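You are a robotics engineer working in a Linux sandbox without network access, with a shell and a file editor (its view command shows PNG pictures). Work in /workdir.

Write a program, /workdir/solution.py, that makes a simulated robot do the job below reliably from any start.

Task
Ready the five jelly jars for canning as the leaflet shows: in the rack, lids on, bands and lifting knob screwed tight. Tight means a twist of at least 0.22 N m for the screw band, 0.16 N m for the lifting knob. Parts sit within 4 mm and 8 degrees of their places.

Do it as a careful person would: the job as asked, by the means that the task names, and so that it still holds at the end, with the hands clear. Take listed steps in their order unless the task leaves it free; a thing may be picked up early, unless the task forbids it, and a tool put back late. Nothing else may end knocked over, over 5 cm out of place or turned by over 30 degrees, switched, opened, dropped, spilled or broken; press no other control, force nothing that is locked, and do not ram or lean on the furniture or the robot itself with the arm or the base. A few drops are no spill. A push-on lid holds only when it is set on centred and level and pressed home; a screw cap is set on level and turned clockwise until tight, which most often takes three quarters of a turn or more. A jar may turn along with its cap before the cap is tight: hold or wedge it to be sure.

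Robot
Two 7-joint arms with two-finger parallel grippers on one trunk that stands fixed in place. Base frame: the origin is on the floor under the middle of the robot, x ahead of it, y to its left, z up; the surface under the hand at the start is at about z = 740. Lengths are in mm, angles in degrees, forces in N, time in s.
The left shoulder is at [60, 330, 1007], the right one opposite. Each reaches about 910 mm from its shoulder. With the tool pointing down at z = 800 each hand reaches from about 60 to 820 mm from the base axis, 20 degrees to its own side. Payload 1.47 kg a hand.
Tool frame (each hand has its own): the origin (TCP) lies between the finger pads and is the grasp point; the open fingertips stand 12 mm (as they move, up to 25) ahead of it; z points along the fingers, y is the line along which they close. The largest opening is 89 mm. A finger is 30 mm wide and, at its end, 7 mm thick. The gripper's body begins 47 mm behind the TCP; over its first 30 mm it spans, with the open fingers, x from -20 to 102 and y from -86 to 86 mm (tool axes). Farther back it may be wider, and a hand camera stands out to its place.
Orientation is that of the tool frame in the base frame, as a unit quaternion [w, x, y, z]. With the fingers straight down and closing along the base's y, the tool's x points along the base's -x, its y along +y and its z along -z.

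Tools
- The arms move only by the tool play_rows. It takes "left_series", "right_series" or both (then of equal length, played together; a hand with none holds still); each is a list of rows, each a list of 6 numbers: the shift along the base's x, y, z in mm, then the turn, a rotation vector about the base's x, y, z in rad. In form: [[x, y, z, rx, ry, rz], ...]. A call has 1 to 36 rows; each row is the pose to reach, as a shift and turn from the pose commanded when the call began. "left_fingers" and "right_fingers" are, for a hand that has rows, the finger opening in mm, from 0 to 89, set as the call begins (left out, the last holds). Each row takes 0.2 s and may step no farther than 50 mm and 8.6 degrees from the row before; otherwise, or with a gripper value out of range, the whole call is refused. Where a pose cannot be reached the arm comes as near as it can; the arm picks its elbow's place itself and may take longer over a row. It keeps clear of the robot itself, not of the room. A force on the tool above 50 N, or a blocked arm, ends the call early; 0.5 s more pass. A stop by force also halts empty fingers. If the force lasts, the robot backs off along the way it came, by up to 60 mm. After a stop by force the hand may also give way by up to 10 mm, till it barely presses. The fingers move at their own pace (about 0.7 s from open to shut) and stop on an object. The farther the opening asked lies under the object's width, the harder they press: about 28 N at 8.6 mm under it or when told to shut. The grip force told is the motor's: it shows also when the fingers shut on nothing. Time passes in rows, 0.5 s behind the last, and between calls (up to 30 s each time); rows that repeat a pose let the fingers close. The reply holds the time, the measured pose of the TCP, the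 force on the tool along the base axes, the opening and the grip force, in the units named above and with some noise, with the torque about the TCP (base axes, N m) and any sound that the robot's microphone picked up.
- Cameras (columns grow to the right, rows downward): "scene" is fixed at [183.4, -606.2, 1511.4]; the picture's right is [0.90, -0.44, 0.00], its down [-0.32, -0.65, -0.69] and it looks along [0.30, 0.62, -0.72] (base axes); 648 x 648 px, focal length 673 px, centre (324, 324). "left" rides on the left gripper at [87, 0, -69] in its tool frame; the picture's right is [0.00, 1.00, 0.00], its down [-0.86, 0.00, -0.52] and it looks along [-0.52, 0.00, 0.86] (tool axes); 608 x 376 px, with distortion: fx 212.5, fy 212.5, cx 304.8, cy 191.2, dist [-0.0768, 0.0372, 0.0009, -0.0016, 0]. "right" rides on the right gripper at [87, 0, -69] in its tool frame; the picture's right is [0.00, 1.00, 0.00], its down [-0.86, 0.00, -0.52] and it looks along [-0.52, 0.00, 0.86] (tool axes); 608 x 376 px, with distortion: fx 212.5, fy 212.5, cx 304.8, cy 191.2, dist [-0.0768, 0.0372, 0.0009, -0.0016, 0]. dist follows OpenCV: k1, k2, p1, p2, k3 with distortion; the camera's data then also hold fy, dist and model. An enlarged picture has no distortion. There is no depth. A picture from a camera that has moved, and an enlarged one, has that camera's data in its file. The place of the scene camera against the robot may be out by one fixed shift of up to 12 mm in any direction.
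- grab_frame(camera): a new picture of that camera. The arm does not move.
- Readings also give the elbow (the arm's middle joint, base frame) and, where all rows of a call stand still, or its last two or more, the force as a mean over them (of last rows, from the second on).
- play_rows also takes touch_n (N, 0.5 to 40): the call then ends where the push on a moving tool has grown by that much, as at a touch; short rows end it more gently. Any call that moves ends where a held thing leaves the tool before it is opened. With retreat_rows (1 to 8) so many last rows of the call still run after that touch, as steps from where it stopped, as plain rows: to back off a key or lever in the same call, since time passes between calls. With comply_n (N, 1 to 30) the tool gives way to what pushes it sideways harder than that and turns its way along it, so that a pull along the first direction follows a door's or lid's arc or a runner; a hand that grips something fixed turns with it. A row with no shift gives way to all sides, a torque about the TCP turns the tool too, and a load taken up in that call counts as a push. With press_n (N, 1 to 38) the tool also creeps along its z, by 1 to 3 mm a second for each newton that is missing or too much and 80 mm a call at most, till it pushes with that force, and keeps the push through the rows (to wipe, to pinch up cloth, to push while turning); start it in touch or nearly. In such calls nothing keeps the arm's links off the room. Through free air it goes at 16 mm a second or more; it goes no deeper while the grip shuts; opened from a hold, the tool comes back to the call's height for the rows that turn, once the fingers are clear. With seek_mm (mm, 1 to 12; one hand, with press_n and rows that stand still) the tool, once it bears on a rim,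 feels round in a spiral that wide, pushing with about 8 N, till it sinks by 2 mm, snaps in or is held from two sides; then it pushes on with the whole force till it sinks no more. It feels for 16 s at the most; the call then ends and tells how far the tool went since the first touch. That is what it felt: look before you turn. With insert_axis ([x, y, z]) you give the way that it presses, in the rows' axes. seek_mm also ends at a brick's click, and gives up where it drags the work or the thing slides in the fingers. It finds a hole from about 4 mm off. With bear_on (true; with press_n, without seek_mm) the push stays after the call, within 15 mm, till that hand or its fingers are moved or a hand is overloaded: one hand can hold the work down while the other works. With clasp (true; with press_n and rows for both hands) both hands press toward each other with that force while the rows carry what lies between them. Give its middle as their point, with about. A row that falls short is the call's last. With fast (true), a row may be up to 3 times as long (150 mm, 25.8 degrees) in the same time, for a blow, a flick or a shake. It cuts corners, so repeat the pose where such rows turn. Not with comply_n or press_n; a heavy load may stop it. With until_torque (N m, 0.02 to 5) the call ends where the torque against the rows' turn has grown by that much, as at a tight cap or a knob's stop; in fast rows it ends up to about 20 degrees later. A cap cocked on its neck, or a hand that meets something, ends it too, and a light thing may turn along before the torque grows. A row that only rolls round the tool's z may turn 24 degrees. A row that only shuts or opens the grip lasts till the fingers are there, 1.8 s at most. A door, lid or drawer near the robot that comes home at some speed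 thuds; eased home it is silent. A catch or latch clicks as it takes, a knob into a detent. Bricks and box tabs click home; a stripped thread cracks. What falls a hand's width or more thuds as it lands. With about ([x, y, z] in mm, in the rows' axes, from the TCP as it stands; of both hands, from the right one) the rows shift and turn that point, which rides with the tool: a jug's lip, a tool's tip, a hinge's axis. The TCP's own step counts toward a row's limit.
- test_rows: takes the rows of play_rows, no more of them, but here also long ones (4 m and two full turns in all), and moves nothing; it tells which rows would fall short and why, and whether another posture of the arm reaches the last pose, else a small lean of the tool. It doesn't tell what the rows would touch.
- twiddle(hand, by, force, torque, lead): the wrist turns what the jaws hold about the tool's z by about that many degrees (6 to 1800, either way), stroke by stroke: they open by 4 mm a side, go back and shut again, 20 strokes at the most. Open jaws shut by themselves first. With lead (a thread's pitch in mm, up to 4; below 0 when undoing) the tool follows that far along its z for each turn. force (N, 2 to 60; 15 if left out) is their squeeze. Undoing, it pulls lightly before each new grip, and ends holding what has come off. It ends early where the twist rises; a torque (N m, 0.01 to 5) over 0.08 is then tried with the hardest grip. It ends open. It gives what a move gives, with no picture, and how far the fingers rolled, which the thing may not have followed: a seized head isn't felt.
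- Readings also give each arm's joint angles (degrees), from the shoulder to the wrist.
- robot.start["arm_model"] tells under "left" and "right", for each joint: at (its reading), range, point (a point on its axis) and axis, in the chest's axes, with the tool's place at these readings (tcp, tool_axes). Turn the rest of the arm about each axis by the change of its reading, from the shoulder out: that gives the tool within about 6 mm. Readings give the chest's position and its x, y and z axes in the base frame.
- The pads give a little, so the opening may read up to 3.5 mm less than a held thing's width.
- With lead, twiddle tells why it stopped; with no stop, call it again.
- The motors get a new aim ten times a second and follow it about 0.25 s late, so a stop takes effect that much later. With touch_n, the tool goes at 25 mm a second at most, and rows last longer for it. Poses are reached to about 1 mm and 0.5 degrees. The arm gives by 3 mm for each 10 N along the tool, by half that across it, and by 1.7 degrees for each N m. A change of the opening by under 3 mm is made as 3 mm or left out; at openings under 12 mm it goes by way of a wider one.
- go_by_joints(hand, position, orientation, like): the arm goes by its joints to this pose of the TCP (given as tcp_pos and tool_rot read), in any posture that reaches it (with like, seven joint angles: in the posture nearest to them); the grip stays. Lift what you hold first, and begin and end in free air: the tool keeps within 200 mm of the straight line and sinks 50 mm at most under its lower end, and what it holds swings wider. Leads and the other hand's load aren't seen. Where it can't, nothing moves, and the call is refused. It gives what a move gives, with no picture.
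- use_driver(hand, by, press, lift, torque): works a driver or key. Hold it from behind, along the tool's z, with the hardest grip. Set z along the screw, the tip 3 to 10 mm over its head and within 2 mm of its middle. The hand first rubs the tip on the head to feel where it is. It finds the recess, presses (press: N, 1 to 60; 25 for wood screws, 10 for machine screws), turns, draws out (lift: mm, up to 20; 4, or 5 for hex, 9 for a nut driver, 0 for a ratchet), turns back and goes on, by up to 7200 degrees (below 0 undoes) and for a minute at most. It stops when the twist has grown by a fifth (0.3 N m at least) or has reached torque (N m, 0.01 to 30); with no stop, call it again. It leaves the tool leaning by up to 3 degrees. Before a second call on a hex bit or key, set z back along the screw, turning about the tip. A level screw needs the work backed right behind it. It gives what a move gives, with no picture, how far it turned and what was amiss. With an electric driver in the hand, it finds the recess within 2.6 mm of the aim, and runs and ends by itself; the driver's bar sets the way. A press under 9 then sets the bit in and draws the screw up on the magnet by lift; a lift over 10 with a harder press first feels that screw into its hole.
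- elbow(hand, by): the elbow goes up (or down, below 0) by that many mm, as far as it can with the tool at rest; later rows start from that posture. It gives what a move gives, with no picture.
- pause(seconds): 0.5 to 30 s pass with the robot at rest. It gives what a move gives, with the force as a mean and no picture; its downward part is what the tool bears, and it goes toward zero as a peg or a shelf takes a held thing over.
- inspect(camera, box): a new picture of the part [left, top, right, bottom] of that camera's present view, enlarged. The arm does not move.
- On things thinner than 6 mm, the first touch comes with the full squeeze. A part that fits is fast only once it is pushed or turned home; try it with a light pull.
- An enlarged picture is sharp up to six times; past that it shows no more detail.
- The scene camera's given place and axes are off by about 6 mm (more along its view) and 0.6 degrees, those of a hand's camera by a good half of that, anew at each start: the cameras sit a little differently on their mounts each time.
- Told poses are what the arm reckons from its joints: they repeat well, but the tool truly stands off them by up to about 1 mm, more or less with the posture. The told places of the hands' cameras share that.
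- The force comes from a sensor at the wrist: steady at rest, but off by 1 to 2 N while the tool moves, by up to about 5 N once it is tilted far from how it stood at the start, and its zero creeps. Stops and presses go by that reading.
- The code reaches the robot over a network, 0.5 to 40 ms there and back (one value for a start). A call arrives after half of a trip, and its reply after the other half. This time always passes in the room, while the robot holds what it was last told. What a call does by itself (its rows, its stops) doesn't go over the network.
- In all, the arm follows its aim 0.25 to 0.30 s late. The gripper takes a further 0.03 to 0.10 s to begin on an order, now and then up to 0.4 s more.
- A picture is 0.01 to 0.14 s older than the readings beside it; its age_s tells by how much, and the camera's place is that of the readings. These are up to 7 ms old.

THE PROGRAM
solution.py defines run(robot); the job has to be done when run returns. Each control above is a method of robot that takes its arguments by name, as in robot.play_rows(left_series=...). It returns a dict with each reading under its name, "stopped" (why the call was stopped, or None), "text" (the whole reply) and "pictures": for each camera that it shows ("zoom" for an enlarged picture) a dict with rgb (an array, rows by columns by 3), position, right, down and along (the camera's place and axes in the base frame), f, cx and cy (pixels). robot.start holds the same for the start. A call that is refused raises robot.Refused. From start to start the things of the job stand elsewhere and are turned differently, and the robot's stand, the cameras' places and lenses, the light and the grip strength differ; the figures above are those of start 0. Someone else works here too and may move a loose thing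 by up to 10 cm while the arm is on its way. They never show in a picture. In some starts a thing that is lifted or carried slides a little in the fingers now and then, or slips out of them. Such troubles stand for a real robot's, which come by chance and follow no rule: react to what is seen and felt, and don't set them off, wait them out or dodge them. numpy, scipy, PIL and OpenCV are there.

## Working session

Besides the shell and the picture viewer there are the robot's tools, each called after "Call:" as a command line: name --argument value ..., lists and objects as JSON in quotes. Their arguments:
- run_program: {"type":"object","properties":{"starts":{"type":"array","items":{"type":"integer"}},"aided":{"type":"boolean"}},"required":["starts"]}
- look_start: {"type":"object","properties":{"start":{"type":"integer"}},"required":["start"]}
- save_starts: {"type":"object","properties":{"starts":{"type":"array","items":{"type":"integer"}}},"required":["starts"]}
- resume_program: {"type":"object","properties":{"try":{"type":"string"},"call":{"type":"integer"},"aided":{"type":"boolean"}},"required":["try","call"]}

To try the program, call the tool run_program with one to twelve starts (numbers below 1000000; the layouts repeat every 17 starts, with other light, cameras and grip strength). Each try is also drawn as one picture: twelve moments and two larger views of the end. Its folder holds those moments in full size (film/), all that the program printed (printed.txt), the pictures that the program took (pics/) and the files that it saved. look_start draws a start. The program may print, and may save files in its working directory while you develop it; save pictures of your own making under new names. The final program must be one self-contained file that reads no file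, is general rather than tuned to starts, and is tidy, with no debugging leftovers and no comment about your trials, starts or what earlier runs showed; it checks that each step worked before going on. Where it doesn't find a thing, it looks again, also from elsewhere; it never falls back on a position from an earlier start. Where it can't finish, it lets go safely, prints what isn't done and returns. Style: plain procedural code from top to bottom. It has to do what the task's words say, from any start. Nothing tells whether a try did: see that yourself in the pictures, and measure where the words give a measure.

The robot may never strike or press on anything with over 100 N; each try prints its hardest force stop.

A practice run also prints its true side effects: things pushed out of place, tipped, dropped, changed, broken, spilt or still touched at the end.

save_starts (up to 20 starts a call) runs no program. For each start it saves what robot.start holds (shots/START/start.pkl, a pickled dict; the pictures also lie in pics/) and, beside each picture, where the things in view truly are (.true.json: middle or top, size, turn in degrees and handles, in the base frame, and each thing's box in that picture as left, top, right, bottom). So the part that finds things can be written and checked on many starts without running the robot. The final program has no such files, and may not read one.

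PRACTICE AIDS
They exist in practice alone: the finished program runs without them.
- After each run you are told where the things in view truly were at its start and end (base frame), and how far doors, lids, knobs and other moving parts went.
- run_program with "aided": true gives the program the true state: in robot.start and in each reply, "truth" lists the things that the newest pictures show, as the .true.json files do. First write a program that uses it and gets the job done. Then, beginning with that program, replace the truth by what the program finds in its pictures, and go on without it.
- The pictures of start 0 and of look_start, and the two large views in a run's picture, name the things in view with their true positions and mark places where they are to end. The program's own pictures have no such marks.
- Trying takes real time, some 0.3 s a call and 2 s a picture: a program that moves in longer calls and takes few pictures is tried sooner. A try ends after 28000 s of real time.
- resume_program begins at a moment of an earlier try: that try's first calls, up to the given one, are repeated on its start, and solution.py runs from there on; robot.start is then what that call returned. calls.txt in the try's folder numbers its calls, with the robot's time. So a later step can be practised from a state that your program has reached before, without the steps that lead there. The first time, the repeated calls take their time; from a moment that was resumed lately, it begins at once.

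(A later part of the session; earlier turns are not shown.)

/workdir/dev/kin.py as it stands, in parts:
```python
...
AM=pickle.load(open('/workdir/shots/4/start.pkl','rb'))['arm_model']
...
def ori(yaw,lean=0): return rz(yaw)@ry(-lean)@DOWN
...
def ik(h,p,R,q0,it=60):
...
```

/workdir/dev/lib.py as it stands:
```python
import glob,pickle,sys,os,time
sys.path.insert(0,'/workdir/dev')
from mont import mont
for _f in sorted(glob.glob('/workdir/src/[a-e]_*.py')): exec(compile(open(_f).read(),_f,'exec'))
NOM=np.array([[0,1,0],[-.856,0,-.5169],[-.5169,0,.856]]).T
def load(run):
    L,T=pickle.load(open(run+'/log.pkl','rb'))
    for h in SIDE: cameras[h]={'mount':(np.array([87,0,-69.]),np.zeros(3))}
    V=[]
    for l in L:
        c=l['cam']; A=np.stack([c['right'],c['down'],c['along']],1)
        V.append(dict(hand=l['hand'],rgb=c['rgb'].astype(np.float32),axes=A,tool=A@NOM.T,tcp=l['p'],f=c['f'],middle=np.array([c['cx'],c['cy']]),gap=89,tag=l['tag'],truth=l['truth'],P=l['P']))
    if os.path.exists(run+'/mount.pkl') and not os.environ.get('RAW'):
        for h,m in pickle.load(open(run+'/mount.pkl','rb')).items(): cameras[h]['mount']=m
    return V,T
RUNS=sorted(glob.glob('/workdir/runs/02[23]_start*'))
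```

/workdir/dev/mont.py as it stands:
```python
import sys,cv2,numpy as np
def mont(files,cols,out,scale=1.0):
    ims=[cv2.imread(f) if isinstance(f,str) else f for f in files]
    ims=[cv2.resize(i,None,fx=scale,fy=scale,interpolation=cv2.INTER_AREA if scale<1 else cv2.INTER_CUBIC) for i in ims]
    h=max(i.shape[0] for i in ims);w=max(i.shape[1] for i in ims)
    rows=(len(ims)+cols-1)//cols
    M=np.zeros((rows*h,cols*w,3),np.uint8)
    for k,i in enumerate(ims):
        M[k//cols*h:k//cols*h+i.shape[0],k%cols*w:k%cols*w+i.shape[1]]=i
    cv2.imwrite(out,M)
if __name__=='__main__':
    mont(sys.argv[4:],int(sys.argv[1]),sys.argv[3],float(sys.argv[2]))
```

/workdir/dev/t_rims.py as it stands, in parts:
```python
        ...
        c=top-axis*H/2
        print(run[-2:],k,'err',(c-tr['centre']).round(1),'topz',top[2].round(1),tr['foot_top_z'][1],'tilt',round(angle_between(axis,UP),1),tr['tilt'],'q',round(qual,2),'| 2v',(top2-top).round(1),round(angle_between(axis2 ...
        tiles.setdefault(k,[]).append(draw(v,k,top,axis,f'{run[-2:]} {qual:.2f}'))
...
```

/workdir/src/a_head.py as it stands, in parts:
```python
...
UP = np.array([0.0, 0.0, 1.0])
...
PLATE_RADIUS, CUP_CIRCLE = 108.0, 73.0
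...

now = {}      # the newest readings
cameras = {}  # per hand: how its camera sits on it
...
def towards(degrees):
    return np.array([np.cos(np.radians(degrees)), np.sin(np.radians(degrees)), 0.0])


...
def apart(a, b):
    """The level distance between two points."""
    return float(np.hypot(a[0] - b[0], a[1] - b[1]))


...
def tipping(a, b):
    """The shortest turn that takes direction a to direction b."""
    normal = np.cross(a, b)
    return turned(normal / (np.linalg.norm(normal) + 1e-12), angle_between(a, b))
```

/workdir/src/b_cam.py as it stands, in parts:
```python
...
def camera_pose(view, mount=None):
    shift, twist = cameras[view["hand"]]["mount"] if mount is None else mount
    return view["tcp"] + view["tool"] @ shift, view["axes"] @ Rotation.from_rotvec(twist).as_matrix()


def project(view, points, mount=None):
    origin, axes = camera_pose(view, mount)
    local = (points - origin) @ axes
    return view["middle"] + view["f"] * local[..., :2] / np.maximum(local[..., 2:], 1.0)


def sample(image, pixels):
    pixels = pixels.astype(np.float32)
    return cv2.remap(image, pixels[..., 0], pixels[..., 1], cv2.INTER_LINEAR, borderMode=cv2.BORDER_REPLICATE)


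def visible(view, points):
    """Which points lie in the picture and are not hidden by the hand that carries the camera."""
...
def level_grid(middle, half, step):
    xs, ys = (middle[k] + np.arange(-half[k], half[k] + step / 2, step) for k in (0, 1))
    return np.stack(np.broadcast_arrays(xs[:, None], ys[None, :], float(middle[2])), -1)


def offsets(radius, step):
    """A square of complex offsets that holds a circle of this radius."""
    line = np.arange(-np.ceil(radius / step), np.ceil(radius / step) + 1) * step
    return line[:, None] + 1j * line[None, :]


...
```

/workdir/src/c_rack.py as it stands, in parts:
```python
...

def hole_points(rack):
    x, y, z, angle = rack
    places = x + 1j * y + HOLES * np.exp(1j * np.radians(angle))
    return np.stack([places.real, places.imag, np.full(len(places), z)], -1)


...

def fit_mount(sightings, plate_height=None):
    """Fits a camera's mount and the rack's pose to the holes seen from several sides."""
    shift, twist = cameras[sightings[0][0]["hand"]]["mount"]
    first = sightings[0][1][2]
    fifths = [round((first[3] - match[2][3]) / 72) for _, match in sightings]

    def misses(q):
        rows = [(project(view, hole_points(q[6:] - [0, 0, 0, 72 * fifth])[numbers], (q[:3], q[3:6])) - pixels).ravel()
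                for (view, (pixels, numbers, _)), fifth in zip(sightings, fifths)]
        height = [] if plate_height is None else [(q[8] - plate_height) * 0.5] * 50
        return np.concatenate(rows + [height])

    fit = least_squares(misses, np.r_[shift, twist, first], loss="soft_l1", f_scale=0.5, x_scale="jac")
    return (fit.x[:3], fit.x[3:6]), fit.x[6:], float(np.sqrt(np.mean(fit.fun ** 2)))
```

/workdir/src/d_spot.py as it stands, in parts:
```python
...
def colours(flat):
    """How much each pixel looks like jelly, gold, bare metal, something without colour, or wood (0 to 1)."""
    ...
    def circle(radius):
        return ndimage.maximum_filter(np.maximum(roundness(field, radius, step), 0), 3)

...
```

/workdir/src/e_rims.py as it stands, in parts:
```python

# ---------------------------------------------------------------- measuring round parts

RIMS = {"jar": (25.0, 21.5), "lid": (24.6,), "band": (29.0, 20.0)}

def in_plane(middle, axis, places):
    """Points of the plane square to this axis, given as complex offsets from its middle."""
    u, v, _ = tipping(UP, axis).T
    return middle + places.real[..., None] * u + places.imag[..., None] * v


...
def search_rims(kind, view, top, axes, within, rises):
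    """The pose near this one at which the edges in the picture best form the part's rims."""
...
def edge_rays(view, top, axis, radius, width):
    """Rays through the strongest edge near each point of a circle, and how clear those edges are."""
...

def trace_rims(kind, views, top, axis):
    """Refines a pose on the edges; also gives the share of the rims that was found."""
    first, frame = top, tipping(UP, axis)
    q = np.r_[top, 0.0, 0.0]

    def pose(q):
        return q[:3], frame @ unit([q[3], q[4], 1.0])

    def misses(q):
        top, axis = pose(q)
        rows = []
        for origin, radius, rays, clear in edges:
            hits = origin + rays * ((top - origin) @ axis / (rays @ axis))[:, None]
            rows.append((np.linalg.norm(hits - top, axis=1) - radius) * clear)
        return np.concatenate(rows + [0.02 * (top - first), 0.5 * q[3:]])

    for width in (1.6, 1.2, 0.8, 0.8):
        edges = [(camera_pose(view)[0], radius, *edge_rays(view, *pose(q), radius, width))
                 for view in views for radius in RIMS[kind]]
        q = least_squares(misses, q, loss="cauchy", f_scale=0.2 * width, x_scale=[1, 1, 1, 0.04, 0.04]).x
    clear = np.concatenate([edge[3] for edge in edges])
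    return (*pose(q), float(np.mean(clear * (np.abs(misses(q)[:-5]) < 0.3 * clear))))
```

```bash
cd /workdir/dev && cat > t_radii.py <<'E'
from lib import *
res={}
for run in RUNS:
    V,T=load(run)
    for i,v in enumerate(V):
        if v['tag']!='hover': continue
        t=min(T,key=lambda t:apart(t['centre'],v['P'])); k=t['name'].split()[-1]
        if t['tilt']>1: continue
        for nm,w in (('hover',v),('over',V[i-1])):
          for r0 in RIMS[k]:
            c=np.r_[t['centre'][:2],t['foot_top_z'][1]]; r=r0
            for width in (1.5,1.2,1,.8):
                rays,clear=edge_rays(w,c,UP,r,width); o=camera_pose(w)[0]; H=o+rays*((c[2]-o[2])/rays[:,2])[:,None]
                f=least_squares(lambda q:(np.hypot(*(H[:,:2]-q[:2]).T)-q[2])*clear,[*c[:2],r],loss='cauchy',f_scale=.15); c[:2]=f.x[:2]; r=f.x[2]
            res.setdefault((k,r0,nm),[]).append([r,*(c[:2]-t['centre'][:2]),np.mean(clear*(np.abs(f.fun)<.3*clear))])
for k,a in sorted(res.items()): a=np.array(a); print(k,len(a),np.median(a,0).round(2),a.std(0).round(2))
E
python t_radii.py
```

```text
('band', 20.0, 'hover') 26 [20.38 -0.31 -0.21  0.98] [0.23 0.3  0.58 0.09]
('band', 20.0, 'over') 26 [20.17 -0.32 -0.12  1.  ] [0.09 0.43 0.53 0.  ]
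('band', 29.0, 'hover') 26 [28.92 -0.43 -0.14  1.  ] [0.07 0.41 0.59 0.02]
('band', 29.0, 'over') 26 [29.02 -0.23 -0.11  1.  ] [0.08 0.45 0.55 0.  ]
('jar', 21.5, 'hover') 16 [21.4  -0.2  -0.19  1.  ] [0.2  0.35 0.52 0.16]
('jar', 21.5, 'over') 16 [21.39 -0.15 -0.19  1.  ] [0.3  0.36 0.54 0.1 ]
('jar', 25.0, 'hover') 16 [24.58 -0.15 -0.26  0.97] [0.04 0.41 0.69 0.02]
('jar', 25.0, 'over') 16 [24.53 -0.1  -0.13  1.  ] [0.41 0.37 0.53 0.14]
('lid', 24.6, 'hover') 13 [24.64  0.45 -0.08  0.89] [0.24 0.44 0.54 0.05]
('lid', 24.6, 'over') 13 [24.05 -0.29 -0.21  0.9 ] [0.07 0.41 0.6  0.08]
```

```bash
cd /workdir && sed -i 's/^RIMS = .*/RIMS = {"jar": (24.55, 21.35), "lid": (24.8,), "band": (29.0, 20.3)}/' src/e_rims.py; ls runs; for r in 009 010 011 012 013 014; do echo "== $r"; cut -c1-170 runs/${r}_*/printed.txt | awk 'NR<=14 || NR%6==0' | head -24; done
```

```text
002_start1
003_start4
004_start4
005_start4
006_start4
007_start4
008_start4
009_start4
010_start4
011_start4
012_start4
013_start4
014_start4
015_start4
016_start4
017_start4
018_start4
019_start4
020_start4
021_start4
022_start18
022_start24
022_start25
023_start17
023_start19
023_start20
023_start22
023_start23
023_start26
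023_start27
023_start29
023_start30
023_start33
== 009
regrip 10.3 [502.3  83.  827.1] [-0.002 -0.002] [-0.2, 0.5, -0.6] [-0.08, -0.05, -0.01] 57.0  rack:562,39,800/-90/t0 jar:504,83,782/-68/t0 band:504,83,815/70/t0
   >> right hand out of reach, approached as far as the arm can: row 5 (row 5: joint 7 at its end (1 is at the shoulder); short by 0.0 mm and 3.0 degrees)
press20 10.4 [502.5  83.3 826.3] [0.008 0.001] [-6.7, -2.1, 18.8] [-0.09, 0.03, 0.09] 57.0  rack:562,39,800/-90/t0 jar:504,84,782/-69/t0 band:504,84,815/69/t0
   >> right hand out of reach, approached as far as the arm can: row 5 (row 5: joint 7 at its end (1 is at the shoulder); short by 0.0 mm and 3.0 degrees)
press35 10.3 [504.3  83.4 804.7] [0.012 0.005] [-0.4, 1.2, 15.6] [-0.09, -0.05, -0.01] 56.0  rack:562,39,800/-90/t0 jar:504,83,782/-71/t0 band:504,83,815/66/t0
   >> right hand out of reach, approached as far as the arm can: row 6 (row 6: joint 7 at its end (1 is at the shoulder); short by 0.0 mm and 3.0 degrees)
side 9.9 [505.6  83.2 790.1] [0.016 0.003] [-4.6, -0.4, 27.7] [-0.17, 0.06, -0.02] 55.7  rack:562,39,800/-90/t0 jar:504,83,782/-72/t0 band:504,83,815/66/t0
   >> right hand out of reach, approached as far as the arm can: row 6 (row 6: joint 7 at its end (1 is at the shoulder); short by 0.0 mm and 3.0 degrees)
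side 9.9 [505.7  83.2 790. ] [0.012 0.001] [-9.0, -0.2, 35.8] [-0.26, 0.22, -0.09] 55.7  rack:562,39,800/-90/t0 jar:504,83,782/-72/t0 band:504,83,815/66/t0
   >> right hand out of reach, approached as far as the arm can: row 6 (row 6: joint 7 at its end (1 is at the shoulder); short by 0.0 mm and 3.0 degrees)
side 9.9 [506.   83.1 790.2] [0.006 0.003] [-5.9, 2.9, 33.9] [-0.49, 0.36, 0.13] 54.4  rack:562,39,800/-90/t0 jar:504,83,782/-72/t0 band:505,83,815/66/t0
   >> right hand out of reach, approached as far as the arm can: row 6 (row 6: joint 7 at its end (1 is at the shoulder); short by 0.0 mm and 3.0 degrees)
side 9.9 [506.   83.1 790.2] [0.006 0.003] [-8.4, 2.7, 34.4] [-0.52, 0.34, 0.08] 54.4  rack:562,39,800/-90/t0 jar:504,83,782/-72/t0 band:505,83,815/66/t0
   >> right hand out of reach, approached as far as the arm can: row 6 (row 6: joint 7 at its end (1 is at the shoulder); short by 0.0 mm and 3.0 degrees)
== 010
regrip -99.8 [503.9  81.4 830.4] [-0.003  0.   ] [0.0, 0.5, -0.5] [-0.09, -0.03, 0.0] 57.0  rack:562,39,800/-90/t0 jar:504,82,782/-68/t0 band:504,82,815/70/t0
rest -99.8 [503.9  81.4 830.4] [-0.003  0.   ] [0.2, 0.5, -0.6] [-0.09, 0.0, 0.0] 57.0  
tilt -109.6 [504.1  82.7 830.2] [-0.001  0.002] [-3.9, -0.8, 10.2] [-0.19, 0.12, 0.07] 57.0  rack:562,39,800/-90/t0 jar:504,84,782/-78/t0 band:504,84,815/60/t0
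tilt -119.4 [504.   81.6 830.4] [0.013 0.021] [-2.3, 0.0, 9.2] [-0.2, -0.02, 0.04] 56.3  rack:562,39,800/-90/t0 jar:504,83,782/-88/t0 band:504,83,815/50/t0
tilt -129.6 [504.   80.7 830.4] [0.019 0.035] [-2.1, 0.3, 10.0] [-0.35, -0.08, 0.06] 56.3  rack:562,39,800/-90/t0 jar:504,82,782/-98/t1 band:505,82,815/40/t1
tilt -139.3 [504.2  79.8 831. ] [0.023 0.053] [-1.3, 1.8, 9.3] [-0.26, -0.11, 0.04] 56.3  rack:562,39,800/-90/t0 jar:504,82,783/-108/t2 band:505,81,816/30/t2
tilt -149.6 [504.   78.9 831.1] [0.034 0.059] [-2.2, 0.2, 11.0] [-0.36, -0.04, 0.04] 56.3  rack:562,39,800/-90/t0 jar:505,81,783/-118/t2 band:505,80,816/20/t2
tilt -159.6 [503.4  77.6 831.5] [0.045 0.077] [-2.2, 1.6, 10.2] [-0.23, 0.01, 0.04] 56.3  rack:562,39,800/-90/t0 jar:504,81,783/-128/t3 band:505,79,816/10/t3
tilt -169.7 [502.8  76.6 831.5] [0.061 0.084] [-2.6, 1.8, 9.8] [-0.23, 0.11, 0.06] 56.3  rack:562,39,800/-90/t0 jar:504,81,784/-138/t4 band:504,78,817/0/t4
== 011
regrip -99.8 [503.9  81.4 830.4] [-0.003  0.   ] [0.0, 0.5, -0.5] [-0.09, -0.03, 0.0] 57.0  rack:562,39,800/-90/t0 jar:504,82,782/-68/t0 band:504,82,815/70/t0
tilt -104.8 [508.3  81.7 831.8] [-0.065  0.016] [-3.9, -0.3, 9.0] [-0.16, -0.05, 0.05] 57.0  [-0.09 -0.14 -0.04]rack:562,39,800/-90/t0 jar:505,83,783/-73/t4 band:507,83,8
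tilt -109.6 [509.6  82.  832.1] [-0.085  0.016] [-3.9, -0.5, 8.6] [-0.19, 0.02, 0.04] 57.0  [-0.05 -0.19 -0.02]rack:562,39,800/-90/t0 jar:506,83,784/-78/t5 band:508,83,81
tilt -114.7 [510.9  81.2 832.6] [-0.103  0.027] [-2.8, 0.6, 7.1] [-0.11, -0.03, 0.07] 57.0  [-0.07 -0.09 -0.06]rack:562,39,800/-90/t0 jar:506,83,784/-83/t6 band:509,82,81
tilt -119.7 [512.1  80.6 832.9] [-0.119  0.03 ] [-3.4, -0.1, 8.5] [-0.15, 0.0, 0.07] 57.0  [-0.08 -0.14 -0.05]rack:562,39,800/-90/t0 jar:506,83,785/-88/t7 band:510,82,817
tilt -124.7 [512.7  80.  833.1] [-0.128  0.043] [-2.9, 0.3, 6.9] [-0.12, 0.01, 0.06] 57.0  [-0.06 -0.11 -0.04]rack:562,39,800/-90/t0 jar:507,82,785/-93/t8 band:511,81,818
tilt -125.3 [514.2  80.2 832.9] [-0.135  0.04 ] [-0.2, 0.2, -0.3] [-0.11, -0.09, 0.02] 56.3  the torque grew by the amount asked; th [-0.14 -0.04 -0.01]rack:563,39,800/-9
== 012
t -130.6 [513.6  79.9 833.2] [-0.136  0.043] [-3.6, 0.1, 8.8] [-0.1, 0.02, 0.07] 57.0  [-0.05 -0.1  -0.05]rack:562,39,800/-90/t0 jar:507,82,785/-99/t8 band:512,81,818/39/
t -136.3 [514.5  80.4 833.1] [-0.138  0.039] [-1.9, 2.3, 8.2] [-0.37, -0.22, 0.14] 56.3  [-0.43 -0.11 -0.1 ]rack:562,39,800/-90/t0 jar:508,83,785/-104/t9 band:512,82,818/
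t -142.2 [515.7  80.7 833.3] [-0.141  0.036] [-0.3, 2.8, 7.9] [-0.65, -0.36, 0.32] 56.3  [-0.76 -0.15 -0.24]rack:563,38,800/-91/t0 jar:509,82,785/-110/t9 band:514,82,818/
t -148.7 [516.2  79.  833.2] [-0.146  0.054] [-0.1, 0.5, 7.7] [-0.1, -0.2, 0.04] 56.3  [-0.19  0.11 -0.04]rack:563,38,800/-91/t0 jar:509,82,786/-117/t9 band:514,80,818/21
t -155.0 [517.1  78.7 833.5] [-0.158  0.057] [-1.0, -0.4, 8.3] [-0.12, -0.14, 0.04] 56.3  [-0.17  0.07 -0.03]rack:563,38,800/-91/t0 jar:509,82,786/-123/t10 band:515,80,81
t -160.8 [517.5  78.3 833.6] [-0.16   0.062] [-0.6, 0.6, 9.4] [-0.08, -0.13, 0.01] 56.3  [-0.12  0.1  -0.01]rack:563,38,800/-91/t0 jar:510,82,786/-129/t10 band:515,80,818
t -166.7 [518.   78.6 833.6] [-0.168  0.061] [-0.4, -0.2, 7.5] [-0.15, -0.19, 0.04] 56.3  [-0.19  0.15 -0.03]rack:563,38,800/-91/t0 jar:510,81,786/-134/t11 band:516,80,81
t -172.5 [518.6  77.8 833.8] [-0.18   0.066] [-1.6, -1.1, 9.7] [-0.2, -0.06, 0.07] 56.3  [-0.22  0.03 -0.04]rack:563,38,800/-91/t0 jar:510,81,786/-140/t12 band:516,79,819
t -178.6 [518.8  77.8 833.9] [-0.184  0.065] [-1.5, -1.1, 9.7] [-0.16, -0.09, 0.06] 56.3  [-0.17  0.08 -0.04]rack:563,38,800/-91/t0 jar:510,81,786/-146/t12 band:516,79,81
t -184.8 [519.4  77.5 833.8] [-0.19   0.072] [-0.1, 0.2, 7.8] [-0.13, -0.17, 0.08] 56.3  [-0.13  0.18 -0.07]rack:563,38,800/-91/t0 jar:510,81,786/-152/t12 band:517,79,819
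t -190.8 [519.8  77.2 833.8] [-0.195  0.076] [-0.4, -0.5, 8.0] [-0.15, -0.1, 0.01] 56.3  [-0.13  0.13  0.01]rack:563,38,800/-91/t0 jar:510,81,787/-158/t13 band:517,79,819
t -196.4 [520.5  77.5 833.9] [-0.208  0.074] [-1.8, -0.3, 9.0] [-0.17, -0.03, 0.08] 56.3  [-0.17  0.08 -0.04]rack:563,38,800/-91/t0 jar:510,81,787/-164/t13 band:518,78,81
== 013
 -14.2 [520.3  59.6 949.7] [-0.095 -0.379] [-0.5, 0.1, 0.2] [0.02, -0.05, 0.02] 54.7  
 75.6 [519.8  60.4 950.4] [-0.1  -0.38] [0.1, 0.0, -0.4] [-0.01, 0.02, -0.01] 54.7  
 76.1 [520.5  59.6 949.7] [-0.096 -0.371] [-0.1, 0.4, -0.3] [-0.06, 0.01, 0.01] 89.0  
== 014
[[ 0.22 -0.42  0.88]
 [-0.1  -0.91 -0.41]
 [ 0.97  0.   -0.24]]
[75.6, -48.2, -58.0, 174.3, -163.5, 46.0, 130.7] [52.9, 535.1, 1223.0]
[159.1, -17.6, -131.4, 168.1, -175.4, 76.8, 166.7] [187.8, 336.9, 1276.0] [416.6 123.2 811.5]
   >> left hand out of reach, approached as far as the arm can: row 13 (row 13: joint 1, 5 at its end (1 is at the shoulder); short by 7.0 mm and 0.0 degrees)
[175.0, -23.2, -146.8, 156.9, -175.5, 73.2, 166.5] [218.0, 314.8, 1259.0] [466.9  98.6 797.5] [490.30920141  88.1509704  790.62882843] None rack:562,39,800/-90/t0 jar:504
40.6 [-2.0, 2.3, 1.2] [0.07, 0.11, 0.03] rack:562,39,800/-90/t0 jar:504,81,783/-69/t2 band:505,80,816/69/t2
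grip -197.1 [503.7  81.7 830.9] [-0.001 -0.004] [-0.6, -2.0, -0.2] [-0.14, 0.01, -0.02] 57.6  rack:562,39,800/-90/t0 jar:505,82,783/-68/t1 band:506,81,816/70/t1
t -198.9 [503.6  81.7 830.8] [0.004 0.001] [1.3, -1.2, -0.6] [-0.15, -0.1, -0.04] 57.6  [0.02, 0.07, 0.07]rack:563,38,800/-90/t0 jar:505,82,782/-70/t1 band:506,81,815/68/
t -201.3 [503.6  81.  830.4] [ 0.007 -0.003] [1.4, -2.0, -0.4] [-0.27, -0.07, -0.07] 57.6  [0.09, 0.13, 0.11]rack:563,38,800/-90/t0 jar:505,81,782/-73/t1 band:506,80,815/
t -203.4 [503.6  81.4 830.4] [ 0.004 -0.003] [1.2, -2.0, -0.4] [-0.24, -0.07, -0.05] 57.6  [0.08, 0.11, 0.13]rack:563,38,800/-90/t0 jar:505,81,782/-75/t1 band:506,81,815/
t -204.7 [503.6  81.2 830.4] [ 0.005 -0.005] [0.5, -0.8, -0.4] [-0.13, -0.04, -0.03] 57.6  [0.07, 0.15, 0.1]rack:563,38,800/-90/t0 jar:505,81,782/-76/t1 band:506,80,815/6
t -207.0 [503.3  81.2 830.4] [ 0.003 -0.003] [0.5, -2.0, -0.4] [-0.19, -0.11, 0.01] 57.6  [0.06, 0.15, 0.09]rack:563,38,800/-90/t0 jar:505,81,782/-78/t1 band:505,80,815/6
```

```bash
cd /workdir && cat dev/base.py; sed -n '/def run/,$p' runs/015_*/solution.py; cut -c1-200 runs/015_*/printed.txt | head -60
```

```text
import numpy as np, cv2, pickle, time
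from scipy.spatial.transform import Rotation as Rot
S={}
def note(r):
    S.update(r); return r
def pose(h):
    q=S[h+'_tool_rot']
    return np.array(S[h+'_tcp_pos'],float), Rot.from_quat([q[1],q[2],q[3],q[0]]).as_matrix()
def rz(d): return Rot.from_euler('z',d,degrees=True).as_matrix()
def ry(d): return Rot.from_euler('y',d,degrees=True).as_matrix()
DOWN=np.diag([-1.,1,-1])
def ori(yaw,lean=0): return rz(yaw)@ry(-lean)@DOWN
def rows_to(h,p,R,step=45,turn=8):
    p0,R0=pose(h)
    d=np.array(p,float)-p0; w=Rot.from_matrix(R@R0.T).as_rotvec()
    n=int(max(1,np.ceil(np.linalg.norm(d)/step),np.ceil(np.degrees(np.linalg.norm(w))/turn)))
    return [list(map(float,np.r_[d,w]*(k+1)/n)) for k in range(n)]
def move(robot,h,p,R=None,fingers=None,step=45,hold=1,**kw):
    if R is None: R=pose(h)[1]
    rows=rows_to(h,p,R,step)
    rows+=[rows[-1]]*hold
    a={h+'_series':rows}
    if fingers is not None: a[h+'_fingers']=fingers
    return note(robot.play_rows(**a,**kw))
def grip(robot,h,w,n=5):
    return note(robot.play_rows(**{h+'_series':[[0]*6]*n,h+'_fingers':w}))
def show(tag,h):
    p,R=pose(h)
    print(tag,'t',S['clock'],'p',p,'z',R[:,2].round(3),'yaw',round(np.degrees(np.arctan2(-R[0,1],R[1,1])),1),'F',S[h+'_ft_force'],'T',S[h+'_torque'],'gap',S[h+'_finger_gap'],S[h+'_grasp_force'],'stop',(S['stopped'] or '')[:90])
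def zoom(robot,h,box):
    r=robot.inspect(camera=h,box=box)
    return r['pictures']['zoom']
def yaw_of(h,R):
    t=Rot.align_vectors([[0,0,-1]],[R[:,2]])[0].as_matrix()@R
    y=np.degrees(np.arctan2(-t[0,1],t[1,1]))
    g=(160+S[h+'_joint angles'][6])*(1 if h=='left' else -1)
    return (y-g+180)%360-180+g
def go(robot,h,p,yaw,lean=0,fingers=None,hold=2):
    p0,R0=pose(h); y0=yaw_of(h,R0)
    n=int(np.ceil(abs(yaw-y0)/150+1e-9))
    for k in range(1,n+1):
        r=move(robot,h,p0+(np.array(p)-p0)*k/n,ori(y0+(yaw-y0)*k/n,lean*k/n),fingers=fingers,hold=hold)
    return r
def touch(robot,h,d,f=4,step=2.5):
    d=np.array(d,float); n=int(min(36,np.ceil(np.linalg.norm(d)/step)))
    return note(robot.play_rows(**{h+'_series':[list(d*(k+1)/n)+[0,0,0] for k in range(n)]},touch_n=f))
def rel(robot,h,d,**kw):
    p,R=pose(h); return move(robot,h,p+np.array(d,float),R,**kw)
def truth(robot,cam,near,rad=60):
    r=robot.grab_frame(camera=cam)
    for t in r['truth']:
        if np.hypot(t['centre'][0]-near[0],t['centre'][1]-near[1])<rad: print('    ',t['name'],t['centre'],'yaw',t['yaw'],'tilt',t['tilt'],t['foot_top_z'])
def extra(r):
    L=[l for l in r['text'].split('\n') if not l.startswith(('left_','right_','chest','clock','stopped in')) and 'joints allow' not in l]
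    if L: print('   >>',' | '.join(L))
def short(robot,h,cup):
    r=robot.grab_frame(camera=h)
    return ' '.join(f"{t['name'][-4:].strip()}:{t['centre'][0]:.0f},{t['centre'][1]:.0f},{t['centre'][2]:.0f}/{t['yaw']:.0f}/t{t['tilt']}" for t in r['truth'] if (np.hypot(t['centre'][0]-cup[0],t['centre'][1]-cup[1])<20 or 'rack' in t['name']) and 'lid' not in t['name'])
def brief(tag,h,more=''):
    p,R=pose(h); print(tag,round(yaw_of(h,R),1),p,R[:2,2].round(3),S[h+'_ft_force'],S[h+'_torque'],S[h+'_finger_gap'],(S['stopped'] or '')[30:70],more)
def fk(m,q):
    R=np.eye(3); t=np.zeros(3); pts=[]
    for a,p,ax,v in zip(m['at'],m['point'],m['axis'],q):
        p=np.array(p); pts.append(R@p+t+[0,0,1007])
        Q=Rot.from_rotvec(np.array(ax)*np.radians(v-a)).as_matrix()
        t=R@(p-Q@p)+t; R=R@Q
    return np.array(pts), R@m['tcp']+t+[0,0,1007]
def run(robot):
    note(robot.start)
    cup=np.array([503.5,82.]); g='right'; h='left'
    grip(robot,g,75); rel(robot,g,[0,0,120]); rel(robot,g,[-80,-150,0])
    az=178; e=13
    R=ori(az,-(90-e)); J=np.r_[cup,787]; d=-R[:,2]
    r=note(robot.go_by_joints(hand=g,position=list(J+d*90+[0,0,120]),orientation=quat(R),like=[20,52,45,120,-130,93,145])); extra(r)
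    print(S['right_joint angles'],S['right_elbow'],pose(g)[0])
    extra(move(robot,g,J+d*90,R,fingers=70,step=25)); print(S['right_joint angles'],S['right_elbow'],pose(g)[0],S['right_ft_force'],S['right_torque'])
    go(robot,h,[*cup,950],186,fingers=68); extra(move(robot,h,[*cup,831],ori(186),step=20)); print(S['left_joint angles'],pose(h)[0])
    extra(move(robot,g,J+d*15,R,step=5,touch_n=6)); print(S['right_joint angles'],S['right_elbow'],pose(g)[0],J+d*15,S['stopped'],short(robot,h,cup))
    extra(grip(robot,g,40)); print(S['right_finger_gap'],S['right_ft_force'],S['right_torque'],short(robot,h,cup))
    grip(robot,h,0,6); brief('grip',h,short(robot,h,cup))
    zoom(robot,'scene',[240,170,440,370]); robot.grab_frame(camera='right')
    for k in range(10):
        rows=[[0,0,0,0,0,-np.radians(1.0)*(j+1)] for j in range(2)]
        r=note(robot.play_rows(left_series=rows+[rows[-1]]*3)); extra(r)
        brief('t',h,str(S['right_torque'])+short(robot,h,cup))
        if S['left_torque'][2]>.5: break
[14.7, 31.3, 62.6, 128.5, -109.5, 92.5, 138.5] [215.0, -241.1, 1245.2] [416.2  85.1 927.3]
[26.6, 49.4, 49.0, 124.3, -119.7, 100.6, 148.6] [260.9, -185.1, 1171.1] [415.8  84.7 806.4] [0.0, 0.0, -0.6] [0.0, -0.04, -0.05]
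[32.1, 17.5, -3.1, 118.5, 1.3, 44.1, 34.4] [503.   82.9 831. ]
[23.6, 51.8, 43.1, 117.9, -126.9, 92.9, 145.9] [278.1, -196.0, 1157.9] [488.2  83.1 790.4] [488.89335243  82.51007537 790.37426582] None rack:562,39,800/-90/t0 jar:502,82,782/-58/t0 band:502,82,815/81
54.1 [-0.1, 0.4, -0.2] [0.0, -0.04, -0.07] rack:562,39,800/-90/t0 jar:502,83,782/-57/t0 band:502,83,815/81/t0
grip 185.8 [503.2  82.9 831.5] [-0.002  0.004] [-0.9, 3.3, 3.8] [0.0, -0.04, -0.07] 57.0  rack:562,39,800/-90/t0 jar:503,82,782/-57/t0 band:503,82,815/81/t0
t 184.2 [503.3  82.8 831.5] [-0.     0.002] [-0.9, 1.8, 3.2] [-0.02, -0.06, 0.15] 57.0  [0.04, 0.03, -0.24]rack:562,39,800/-90/t0 jar:503,82,782/-58/t0 band:503,82,815/80/t0
t 182.2 [503.   82.9 831.4] [-0.002  0.004] [-2.2, 2.3, 4.6] [0.07, -0.01, 0.13] 57.0  [0.03, 0.07, -0.25]rack:562,39,800/-90/t0 jar:503,82,782/-58/t0 band:503,82,815/79/t0
t 180.3 [503.1  82.8 831.4] [-0.002  0.004] [-0.2, 1.5, 2.9] [-0.04, 0.0, 0.28] 57.0  [0.01, -0.1, -0.37]rack:562,39,800/-90/t0 jar:503,82,782/-58/t0 band:503,82,815/77/t0
t 178.6 [503.1  82.7 831.4] [0.006 0.004] [-0.4, 1.3, 3.3] [-0.02, 0.04, 0.39] 57.0  [0.03, -0.1, -0.48]rack:562,39,800/-90/t0 jar:503,82,782/-58/t0 band:503,82,815/76/t0
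t 176.7 [503.1  82.8 831.4] [0.002 0.002] [-1.1, 1.4, 1.1] [0.0, 0.0, 0.54] 57.0  [0.01, -0.07, -0.65]rack:562,39,800/-90/t0 jar:503,82,782/-58/t0 band:503,82,815/74/t0
```

```bash
cd /workdir/dev && python -c "
import pickle,glob,numpy as np
from scipy.spatial.transform import Rotation as Rot
np.set_printoptions(suppress=True,precision=4,linewidth=160)
for s in (0,3,7,12):
    d=pickle.load(open(f'../shots/{s}/start.pkl','rb'))
    for h in ('left','right'):
        w,x,y,z=d[h+'_tool_rot']; R=Rot.from_quat([x,y,z,w]).as_matrix(); c=d['pictures'][h]
        print(s,h,(np.array(c['position'])-d[h+'_tcp_pos'])@R,np.array(c['along'])@R,c['f'],c['cx'],c['cy'],c['rgb'].shape, d[h+'_tcp_pos'])
print(d['arm_model']['left']['range'],d['arm_model']['right']['range'])
print([ (k,v) for k,v in d.items() if 'chest' in k])
"; grep -h "test_rows" -l ../runs/*/solution.py; grep -h -i "would\|all rows" ../runs/*/printed.txt | head -5; sed -n '/def run/,$p' ../runs/021_start4/solution.py;  cut -c1-220 ../runs/021_start4/printed.txt | head -30
```

```text
0 left [ 85.1979   1.2082 -68.8979] [-0.5169 -0.0004  0.856 ] 212.5 304.8 191.2 (376, 608, 3) [407.5, 219.6, 1089.7]
0 right [ 86.3     -1.064  -68.0023] [-0.5168 -0.0009  0.8562] 212.5 304.8 191.2 (376, 608, 3) [376.5, -108.3, 1101.1]
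3 left [ 87.3      1.7376 -68.7967] [-0.5162 -0.0012  0.8565] 212.5 304.8 191.2 (376, 608, 3) [382.9, 260.0, 1088.6]
3 right [ 84.9285  -0.4412 -67.9394] [-0.5158  0.001   0.8567] 212.5 304.8 191.2 (376, 608, 3) [384.3, -77.2, 1123.6]
7 left [ 86.   -1.3 -69.1] [-0.5166  0.      0.8562] 212.5 304.8 191.2 (376, 608, 3) [390.9, 247.8, 1055.9]
7 right [ 87.9  -0.4 -68.4] [-0.5175  0.0004  0.8557] 212.5 304.8 191.2 (376, 608, 3) [462.2, -653.8, 1106.6]
12 left [ 88.0603   0.9144 -69.1747] [-0.5176 -0.0009  0.8557] 212.5 304.8 191.2 (376, 608, 3) [396.1, 238.9, 1107.2]
12 right [ 85.7   0.4 -68.2] [-0.5177  0.0008  0.8556] 212.5 304.8 191.2 (376, 608, 3) [374.5, -114.3, 1144.7]
[[-175.0, 175.0], [-116.0, 118.0], [-175.0, 175.0], [-3.0, 181.0], [-175.0, 175.0], [-95.0, 178.0], [-175.0, 175.0]] [[-175.0, 175.0], [-116.0, 118.0], [-175.0, 175.0], [-3.0, 181.0], [-175.0, 175.0], [-95.0, 178.0], [-175.0, 175.0]]
[('chest position', [-0.0, -0.1, 1007.1]), ('chest axes', [[1.0, 0.0004, 0.0], [-0.0004, 1.0, 0.0], [0.0, 0.0, 1.0]])]
../runs/004_start4/solution.py
[780, 40, 820] 0 left hand would fall short: row 5, 6 (row 5: the arm is stretched; short by 36.0 mm and 3.0 degrees; no clear posture reaches the last pose from here; it does with the tool turned by [-10.0, -28.0, 0.0] degrees about the base axes)
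['stopped', 'text', 'left hand would fall short', 'pictures']
[780, 40, 820] 10 left hand would fall short: row 6 (row 6: the arm is stretched; short by 20.0 mm and 2.0 degrees; no clear posture reaches the last pose from here; it does with the tool turned by [12.0, -27.0, 4.0] degrees about the base axes)
['stopped', 'text', 'left hand would fall short', 'pictures']
[874, 307, 800] 20 left hand would fall short: row 8, 9 (row 8: joint 7 at its end (1 is at the shoulder); short by 10.0 mm and 1.0 degrees; no clear posture reaches the last pose from here; it does with the tool turned by [12.0, -27.0, 7.0] degrees about the base axes)
def run(robot):
    note(robot.start); h='left'; g='right'; O=[]
    rel(robot,g,[-120,0,0])
    grip(robot,h,52,3); go(robot,h,[562.6,38.6,887],200)
    t=S['clock']
    r=note(robot.twiddle(hand=h,by=900,force=20,torque=.25,lead=1.25)); extra(r); brief('tw',h,S['clock']-t); print(r['stopped'],[k for k in r if not k.startswith(('left','right'))])
    grip(robot,h,0,5); brief('g',h)
    for k in range(8):
        r=note(robot.play_rows(left_series=[[0,0,0,0,0,-np.radians(j)] for j in (1,2,2,2,2)])); brief('u',h)
        if S['left_torque'][2]>.4: break
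    rel(robot,g,[120,0,0])
    O.append(aim(robot,g,[561,39,865],50))
   >> fingers rolled: 549.0 | strokes: 5 | stopped: the twist at the wrist rose to the torque asked for
tw 29.4 [562.8  39.3 881.9] [-0.007 -0.006] [-0.1, 0.0, 0.9] [-0.02, 0.01, 0.0] 58.2  the torque asked for 39.19999999999999
the twist at the wrist rose to the torque asked for ['stopped', 'text', 'clock', 'chest position', 'chest axes', 'fingers rolled', 'strokes', 'truth', 'pictures']
g 29.4 [562.8  39.3 882. ] [-0.007 -0.004] [-0.2, -0.1, 0.7] [0.0, 0.0, -0.01] 40.0  
u 27.9 [562.8  39.3 882. ] [-0.007 -0.004] [-0.2, -0.2, 0.6] [-0.01, 0.03, 0.25] 40.0  
u 25.8 [562.8  39.3 882. ] [-0.007 -0.004] [0.1, -0.1, 0.6] [-0.02, 0.06, 0.29] 40.0  
u 24.0 [562.8  39.2 882. ] [-0.007 -0.004] [0.0, -0.1, 0.5] [0.0, 0.03, 0.25] 40.0  
u 21.9 [562.8  39.2 882. ] [-0.007 -0.003] [0.1, -0.1, 0.2] [0.01, 0.05, 0.3] 40.0  
u 20.3 [562.9  39.5 882. ] [-0.008 -0.003] [0.0, 0.1, 0.6] [-0.02, 0.05, 0.6] 40.0  
```

```bash
cd /workdir/dev && cat > t_hold.py <<'E'
from kin import *
np.set_printoptions(suppress=True,precision=0,linewidth=160)
h='right'; lo,hi=np.array(AM[h]['range']).T
for az in (180,195,210):
  print('heading',az-180)
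  for y in (-60,0,50,100,150,220):
    row=''
    for x in (440,480,520,560,620,680,720,780):
        q=np.array([20,52,45,120,-130,93,145.]); m=99; e=0; low=9999
        for phi,back,up in ((216,90,120),(216,60,0),(216,15,0),(180,15,0),(144,15,0),(144,60,0),(216,60,0)):
            J=np.array([x+73*np.cos(np.radians(phi)),y+73*np.sin(np.radians(phi)),787+up]); R=ori(az,-77)
            q,err=ik(h,J-back*R[:,2],R,q,150); e=max(e,err); mm=np.minimum(q-lo,hi-q)
            if mm.min()<m: m=mm.min(); j=mm.argmin()+1
        row+=f' {m:3.0f}j{j}{"!" if e else " "}'
    print(f'{y:5d}',row)
E
python t_hold.py
```

```text
heading 0
  -60    2j7    6j7   12j7   15j7   16j7   21j5   20j5   18j5 
    0    7j7   12j7   16j7   19j7   24j7   27j7   25j5   23j5 
   50   12j7   15j7   19j7   22j7   26j7   30j7   29j5   27j5 
  100   17j7   20j7   23j7   25j7   29j7   33j7   33j5   30j5 
  150   22j7   25j7   27j7   30j7   33j7   37j7   35j5   33j5 
  220   30j7   32j7   34j7   36j7   40j7   36j2   29j2    0j5!
heading 15
  -60    0j4!   4j7    0j7    0j7    0j7    0j5    0j5!   0j5!
    0    9j7   10j7    3j7    2j7    7j7    7j5    6j5    4j5 
   50   13j7   16j7   12j7   12j7   16j5   13j5   11j5    9j5 
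  100   18j7   20j7   22j7   25j7   21j5   17j5   15j5   14j5 
  150   21j7   24j7   26j7   28j7   25j5   21j5   19j5   18j5 
  220   28j7   30j7   32j7   33j5   29j5   26j5   24j5   22j2 
heading 30
  -60    0j4!   0j4!   0j5!   0j5!   0j5!   0j5!   0j5!   0j5!
    0    0j7    0j7    0j7    0j7!   0j5!   0j5!   0j5!   0j5!
   50    0j7    0j7    0j7    0j7!   0j7!   0j5!   0j5!   0j5!
  100    2j7    0j7    0j7    2j7    0j5    0j5!   0j5!   0j5!
  150   12j7   10j7   13j5    9j5    6j5    2j5    0j5    0j5!
  220   27j5   22j5   18j5   15j5   11j5    8j5    7j5    4j5 
```

```bash
cd /workdir && python - <<'E'
import re
p='src/a_head.py'; s=open(p).read()
s=s[:s.index('now = {}')]+'''# The parts: width and height, and how high their tops stand above the table when they are in place.
SIZE = {"jar": (55.0, 72.0), "lid": (50.0, 5.0), "band": (58.0, 15.0), "knob": (40.0, 32.0)}
PLACED = {"jar": 78.0, "lid": 80.0, "band": 88.0}
LAYERS = ["jar", "lid", "band"]

now = {}          # the newest readings
cameras = {}      # per hand: its camera, and how that sits on it
world = {"table": 740.0}
loose = []        # the parts that still lie about
stands = []       # the tops of the pegs that lids were taken from
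filled = [0] * 5  # per cup: how many of the layers it holds


class Trouble(Exception):
    """A step did not work."""
'''+s[s.index('\n\n# ------'):]
open(p,'w').write(s)
p='src/c_rack.py'; s=open(p).read()
s=s.replace("def fit_mount(sightings, plate_height=None):","def fit_mount(sightings):")
s=s.replace('''        rows = [(project(view, hole_points(q[6:] - [0, 0, 0, 72 * fifth])[numbers], (q[:3], q[3:6])) - pixels).ravel()
                for (view, (pixels, numbers, _)), fifth in zip(sightings, fifths)]
        height = [] if plate_height is None else [(q[8] - plate_height) * 0.5] * 50
        return np.concatenate(rows + [height])
''','''        return np.concatenate([
            project(view, hole_points(q[6:] - [0, 0, 0, 72 * fifth])[numbers], (q[:3], q[3:6])) - pixels
            for (view, (pixels, numbers, _)), fifth in zip(sightings, fifths)]).ravel()
''')
open(p,'w').write(s)
E
cat >> src/d_spot.py <<'E'


def spot_leaflet(views):
    """The foot line of the leaflet behind the rack, as x over y; far away where there is no leaflet."""
    step = 6.0
    grid = level_grid(rack_point(0) + [330, 0, 0], (210, 330), step)
    paper, count = 0.0, 1e-3
    for view in views:
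        seen = visible(view, grid)
        paper, count = paper + seen * colours(sample(view["rgb"], project(view, grid)))["metal"], count + seen
    sheet = ndimage.binary_opening(ndimage.uniform_filter(paper / count, 3) > 0.4, np.ones((12, 12)))
    foot = np.where(sheet.any(0), grid[sheet.argmax(0), 0, 0], 5000.0)
    return grid[0, :, 1], ndimage.minimum_filter1d(foot, 5)
E
cat >> src/e_rims.py <<'E'


def measure(kind, view, top, axes, within, rises=(0,)):
    """The exact pose of a jar, lid or band near this one, or None if the view shows no such part."""
    top, axis, share = trace_rims(kind, view, *search_rims(kind, view, top, axes, within, rises))
    face = sample(view["rgb"], project(view, in_plane(top, axis, offsets(10, 1.0))))
    red = colours(face)["jelly"].mean() > 0.25
    return (top, axis) if share > 0.55 and (kind == "band" or red == (kind == "jar")) else None
E
python - <<'E'
p='/workdir/src/e_rims.py'; s=open(p).read()
s=s.replace('def trace_rims(kind, views, top, axis):','def trace_rims(kind, view, top, axis):')
s=s.replace('    first, frame = top, tipping(UP, axis)\n','    first, frame, origin = top, tipping(UP, axis), camera_pose(view)[0]\n')
s=s.replace('for origin, radius, rays, clear in edges','for radius, rays, clear in edges')
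s=s.replace('''        edges = [(camera_pose(view)[0], radius, *edge_rays(view, *pose(q), radius, width))
                 for view in views for radius in RIMS[kind]]''','''        edges = [(radius, *edge_rays(view, *pose(q), radius, width)) for radius in RIMS[kind]]''')
s=s.replace('edge[3] for edge','edge[2] for edge')
open(p,'w').write(s)
p='/workdir/src/c_rack.py'; s=open(p).read()
s=s.replace('def hole_points(rack):','''def rack_point(height, cup=None):
    """The point at this height above the table on the rack's axis, or on that of one of its cups."""
    x, y, _, angle = world["rack"]
    middle = np.array([x, y, world["table"] + height])
    return middle if cup is None else middle + CUP_CIRCLE * towards(angle + 72 * cup)


def hole_points(rack):''')
open(p,'w').write(s)
E
cd dev; cat > t_leaf.py <<'E'
from lib import *
ims=[]
for run in RUNS:
    V,T=load(run); S=[v for v in V if v['tag']=='survey']
    r=[t for t in T if 'rack' in t['name']][0]; world['rack']=np.r_[r['centre'][:2],746,0]
    ys,xs=spot_leaflet(S)
    g=level_grid(rack_point(0)+[200,0,0],(330,400),3.); im=0;n=1e-3
    for v in S: m=visible(v,g)[...,None]; im=im+m*sample(v['rgb'],project(v,g)); n=n+m
    im=(im/n)[...,::-1].astype(np.uint8).copy()
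    for y,x in zip(ys,xs): cv2.circle(im,(int((y-g[0,0,1])/3),int((x-g[0,0,0])/3)),1,(0,0,255),-1)
    ims.append(im[::-1,::-1]); print(run[-2:],xs.min()-r['centre'][0],ys[xs<4000][[0,-1]]-r['centre'][1] if (xs<4000).any() else None)
mont(ims,5,'../tmp/m.png')
E
python t_leaf.py
```

```text
18 4303.0 None
24 4304.0 None
25 4340.0 None
17 204.0 [-234.  276.]
19 228.0 [-198.  108.]
20 216.0 [-210.  258.]
22 228.0 [-228.  270.]
23 192.0 [-174.    6.]
26 4306.0 None
27 180.0 [-228.  210.]
29 222.0 [-234.  246.]
30 180.0 [-312.  180.]
33 222.0 [-210.  174.]
```

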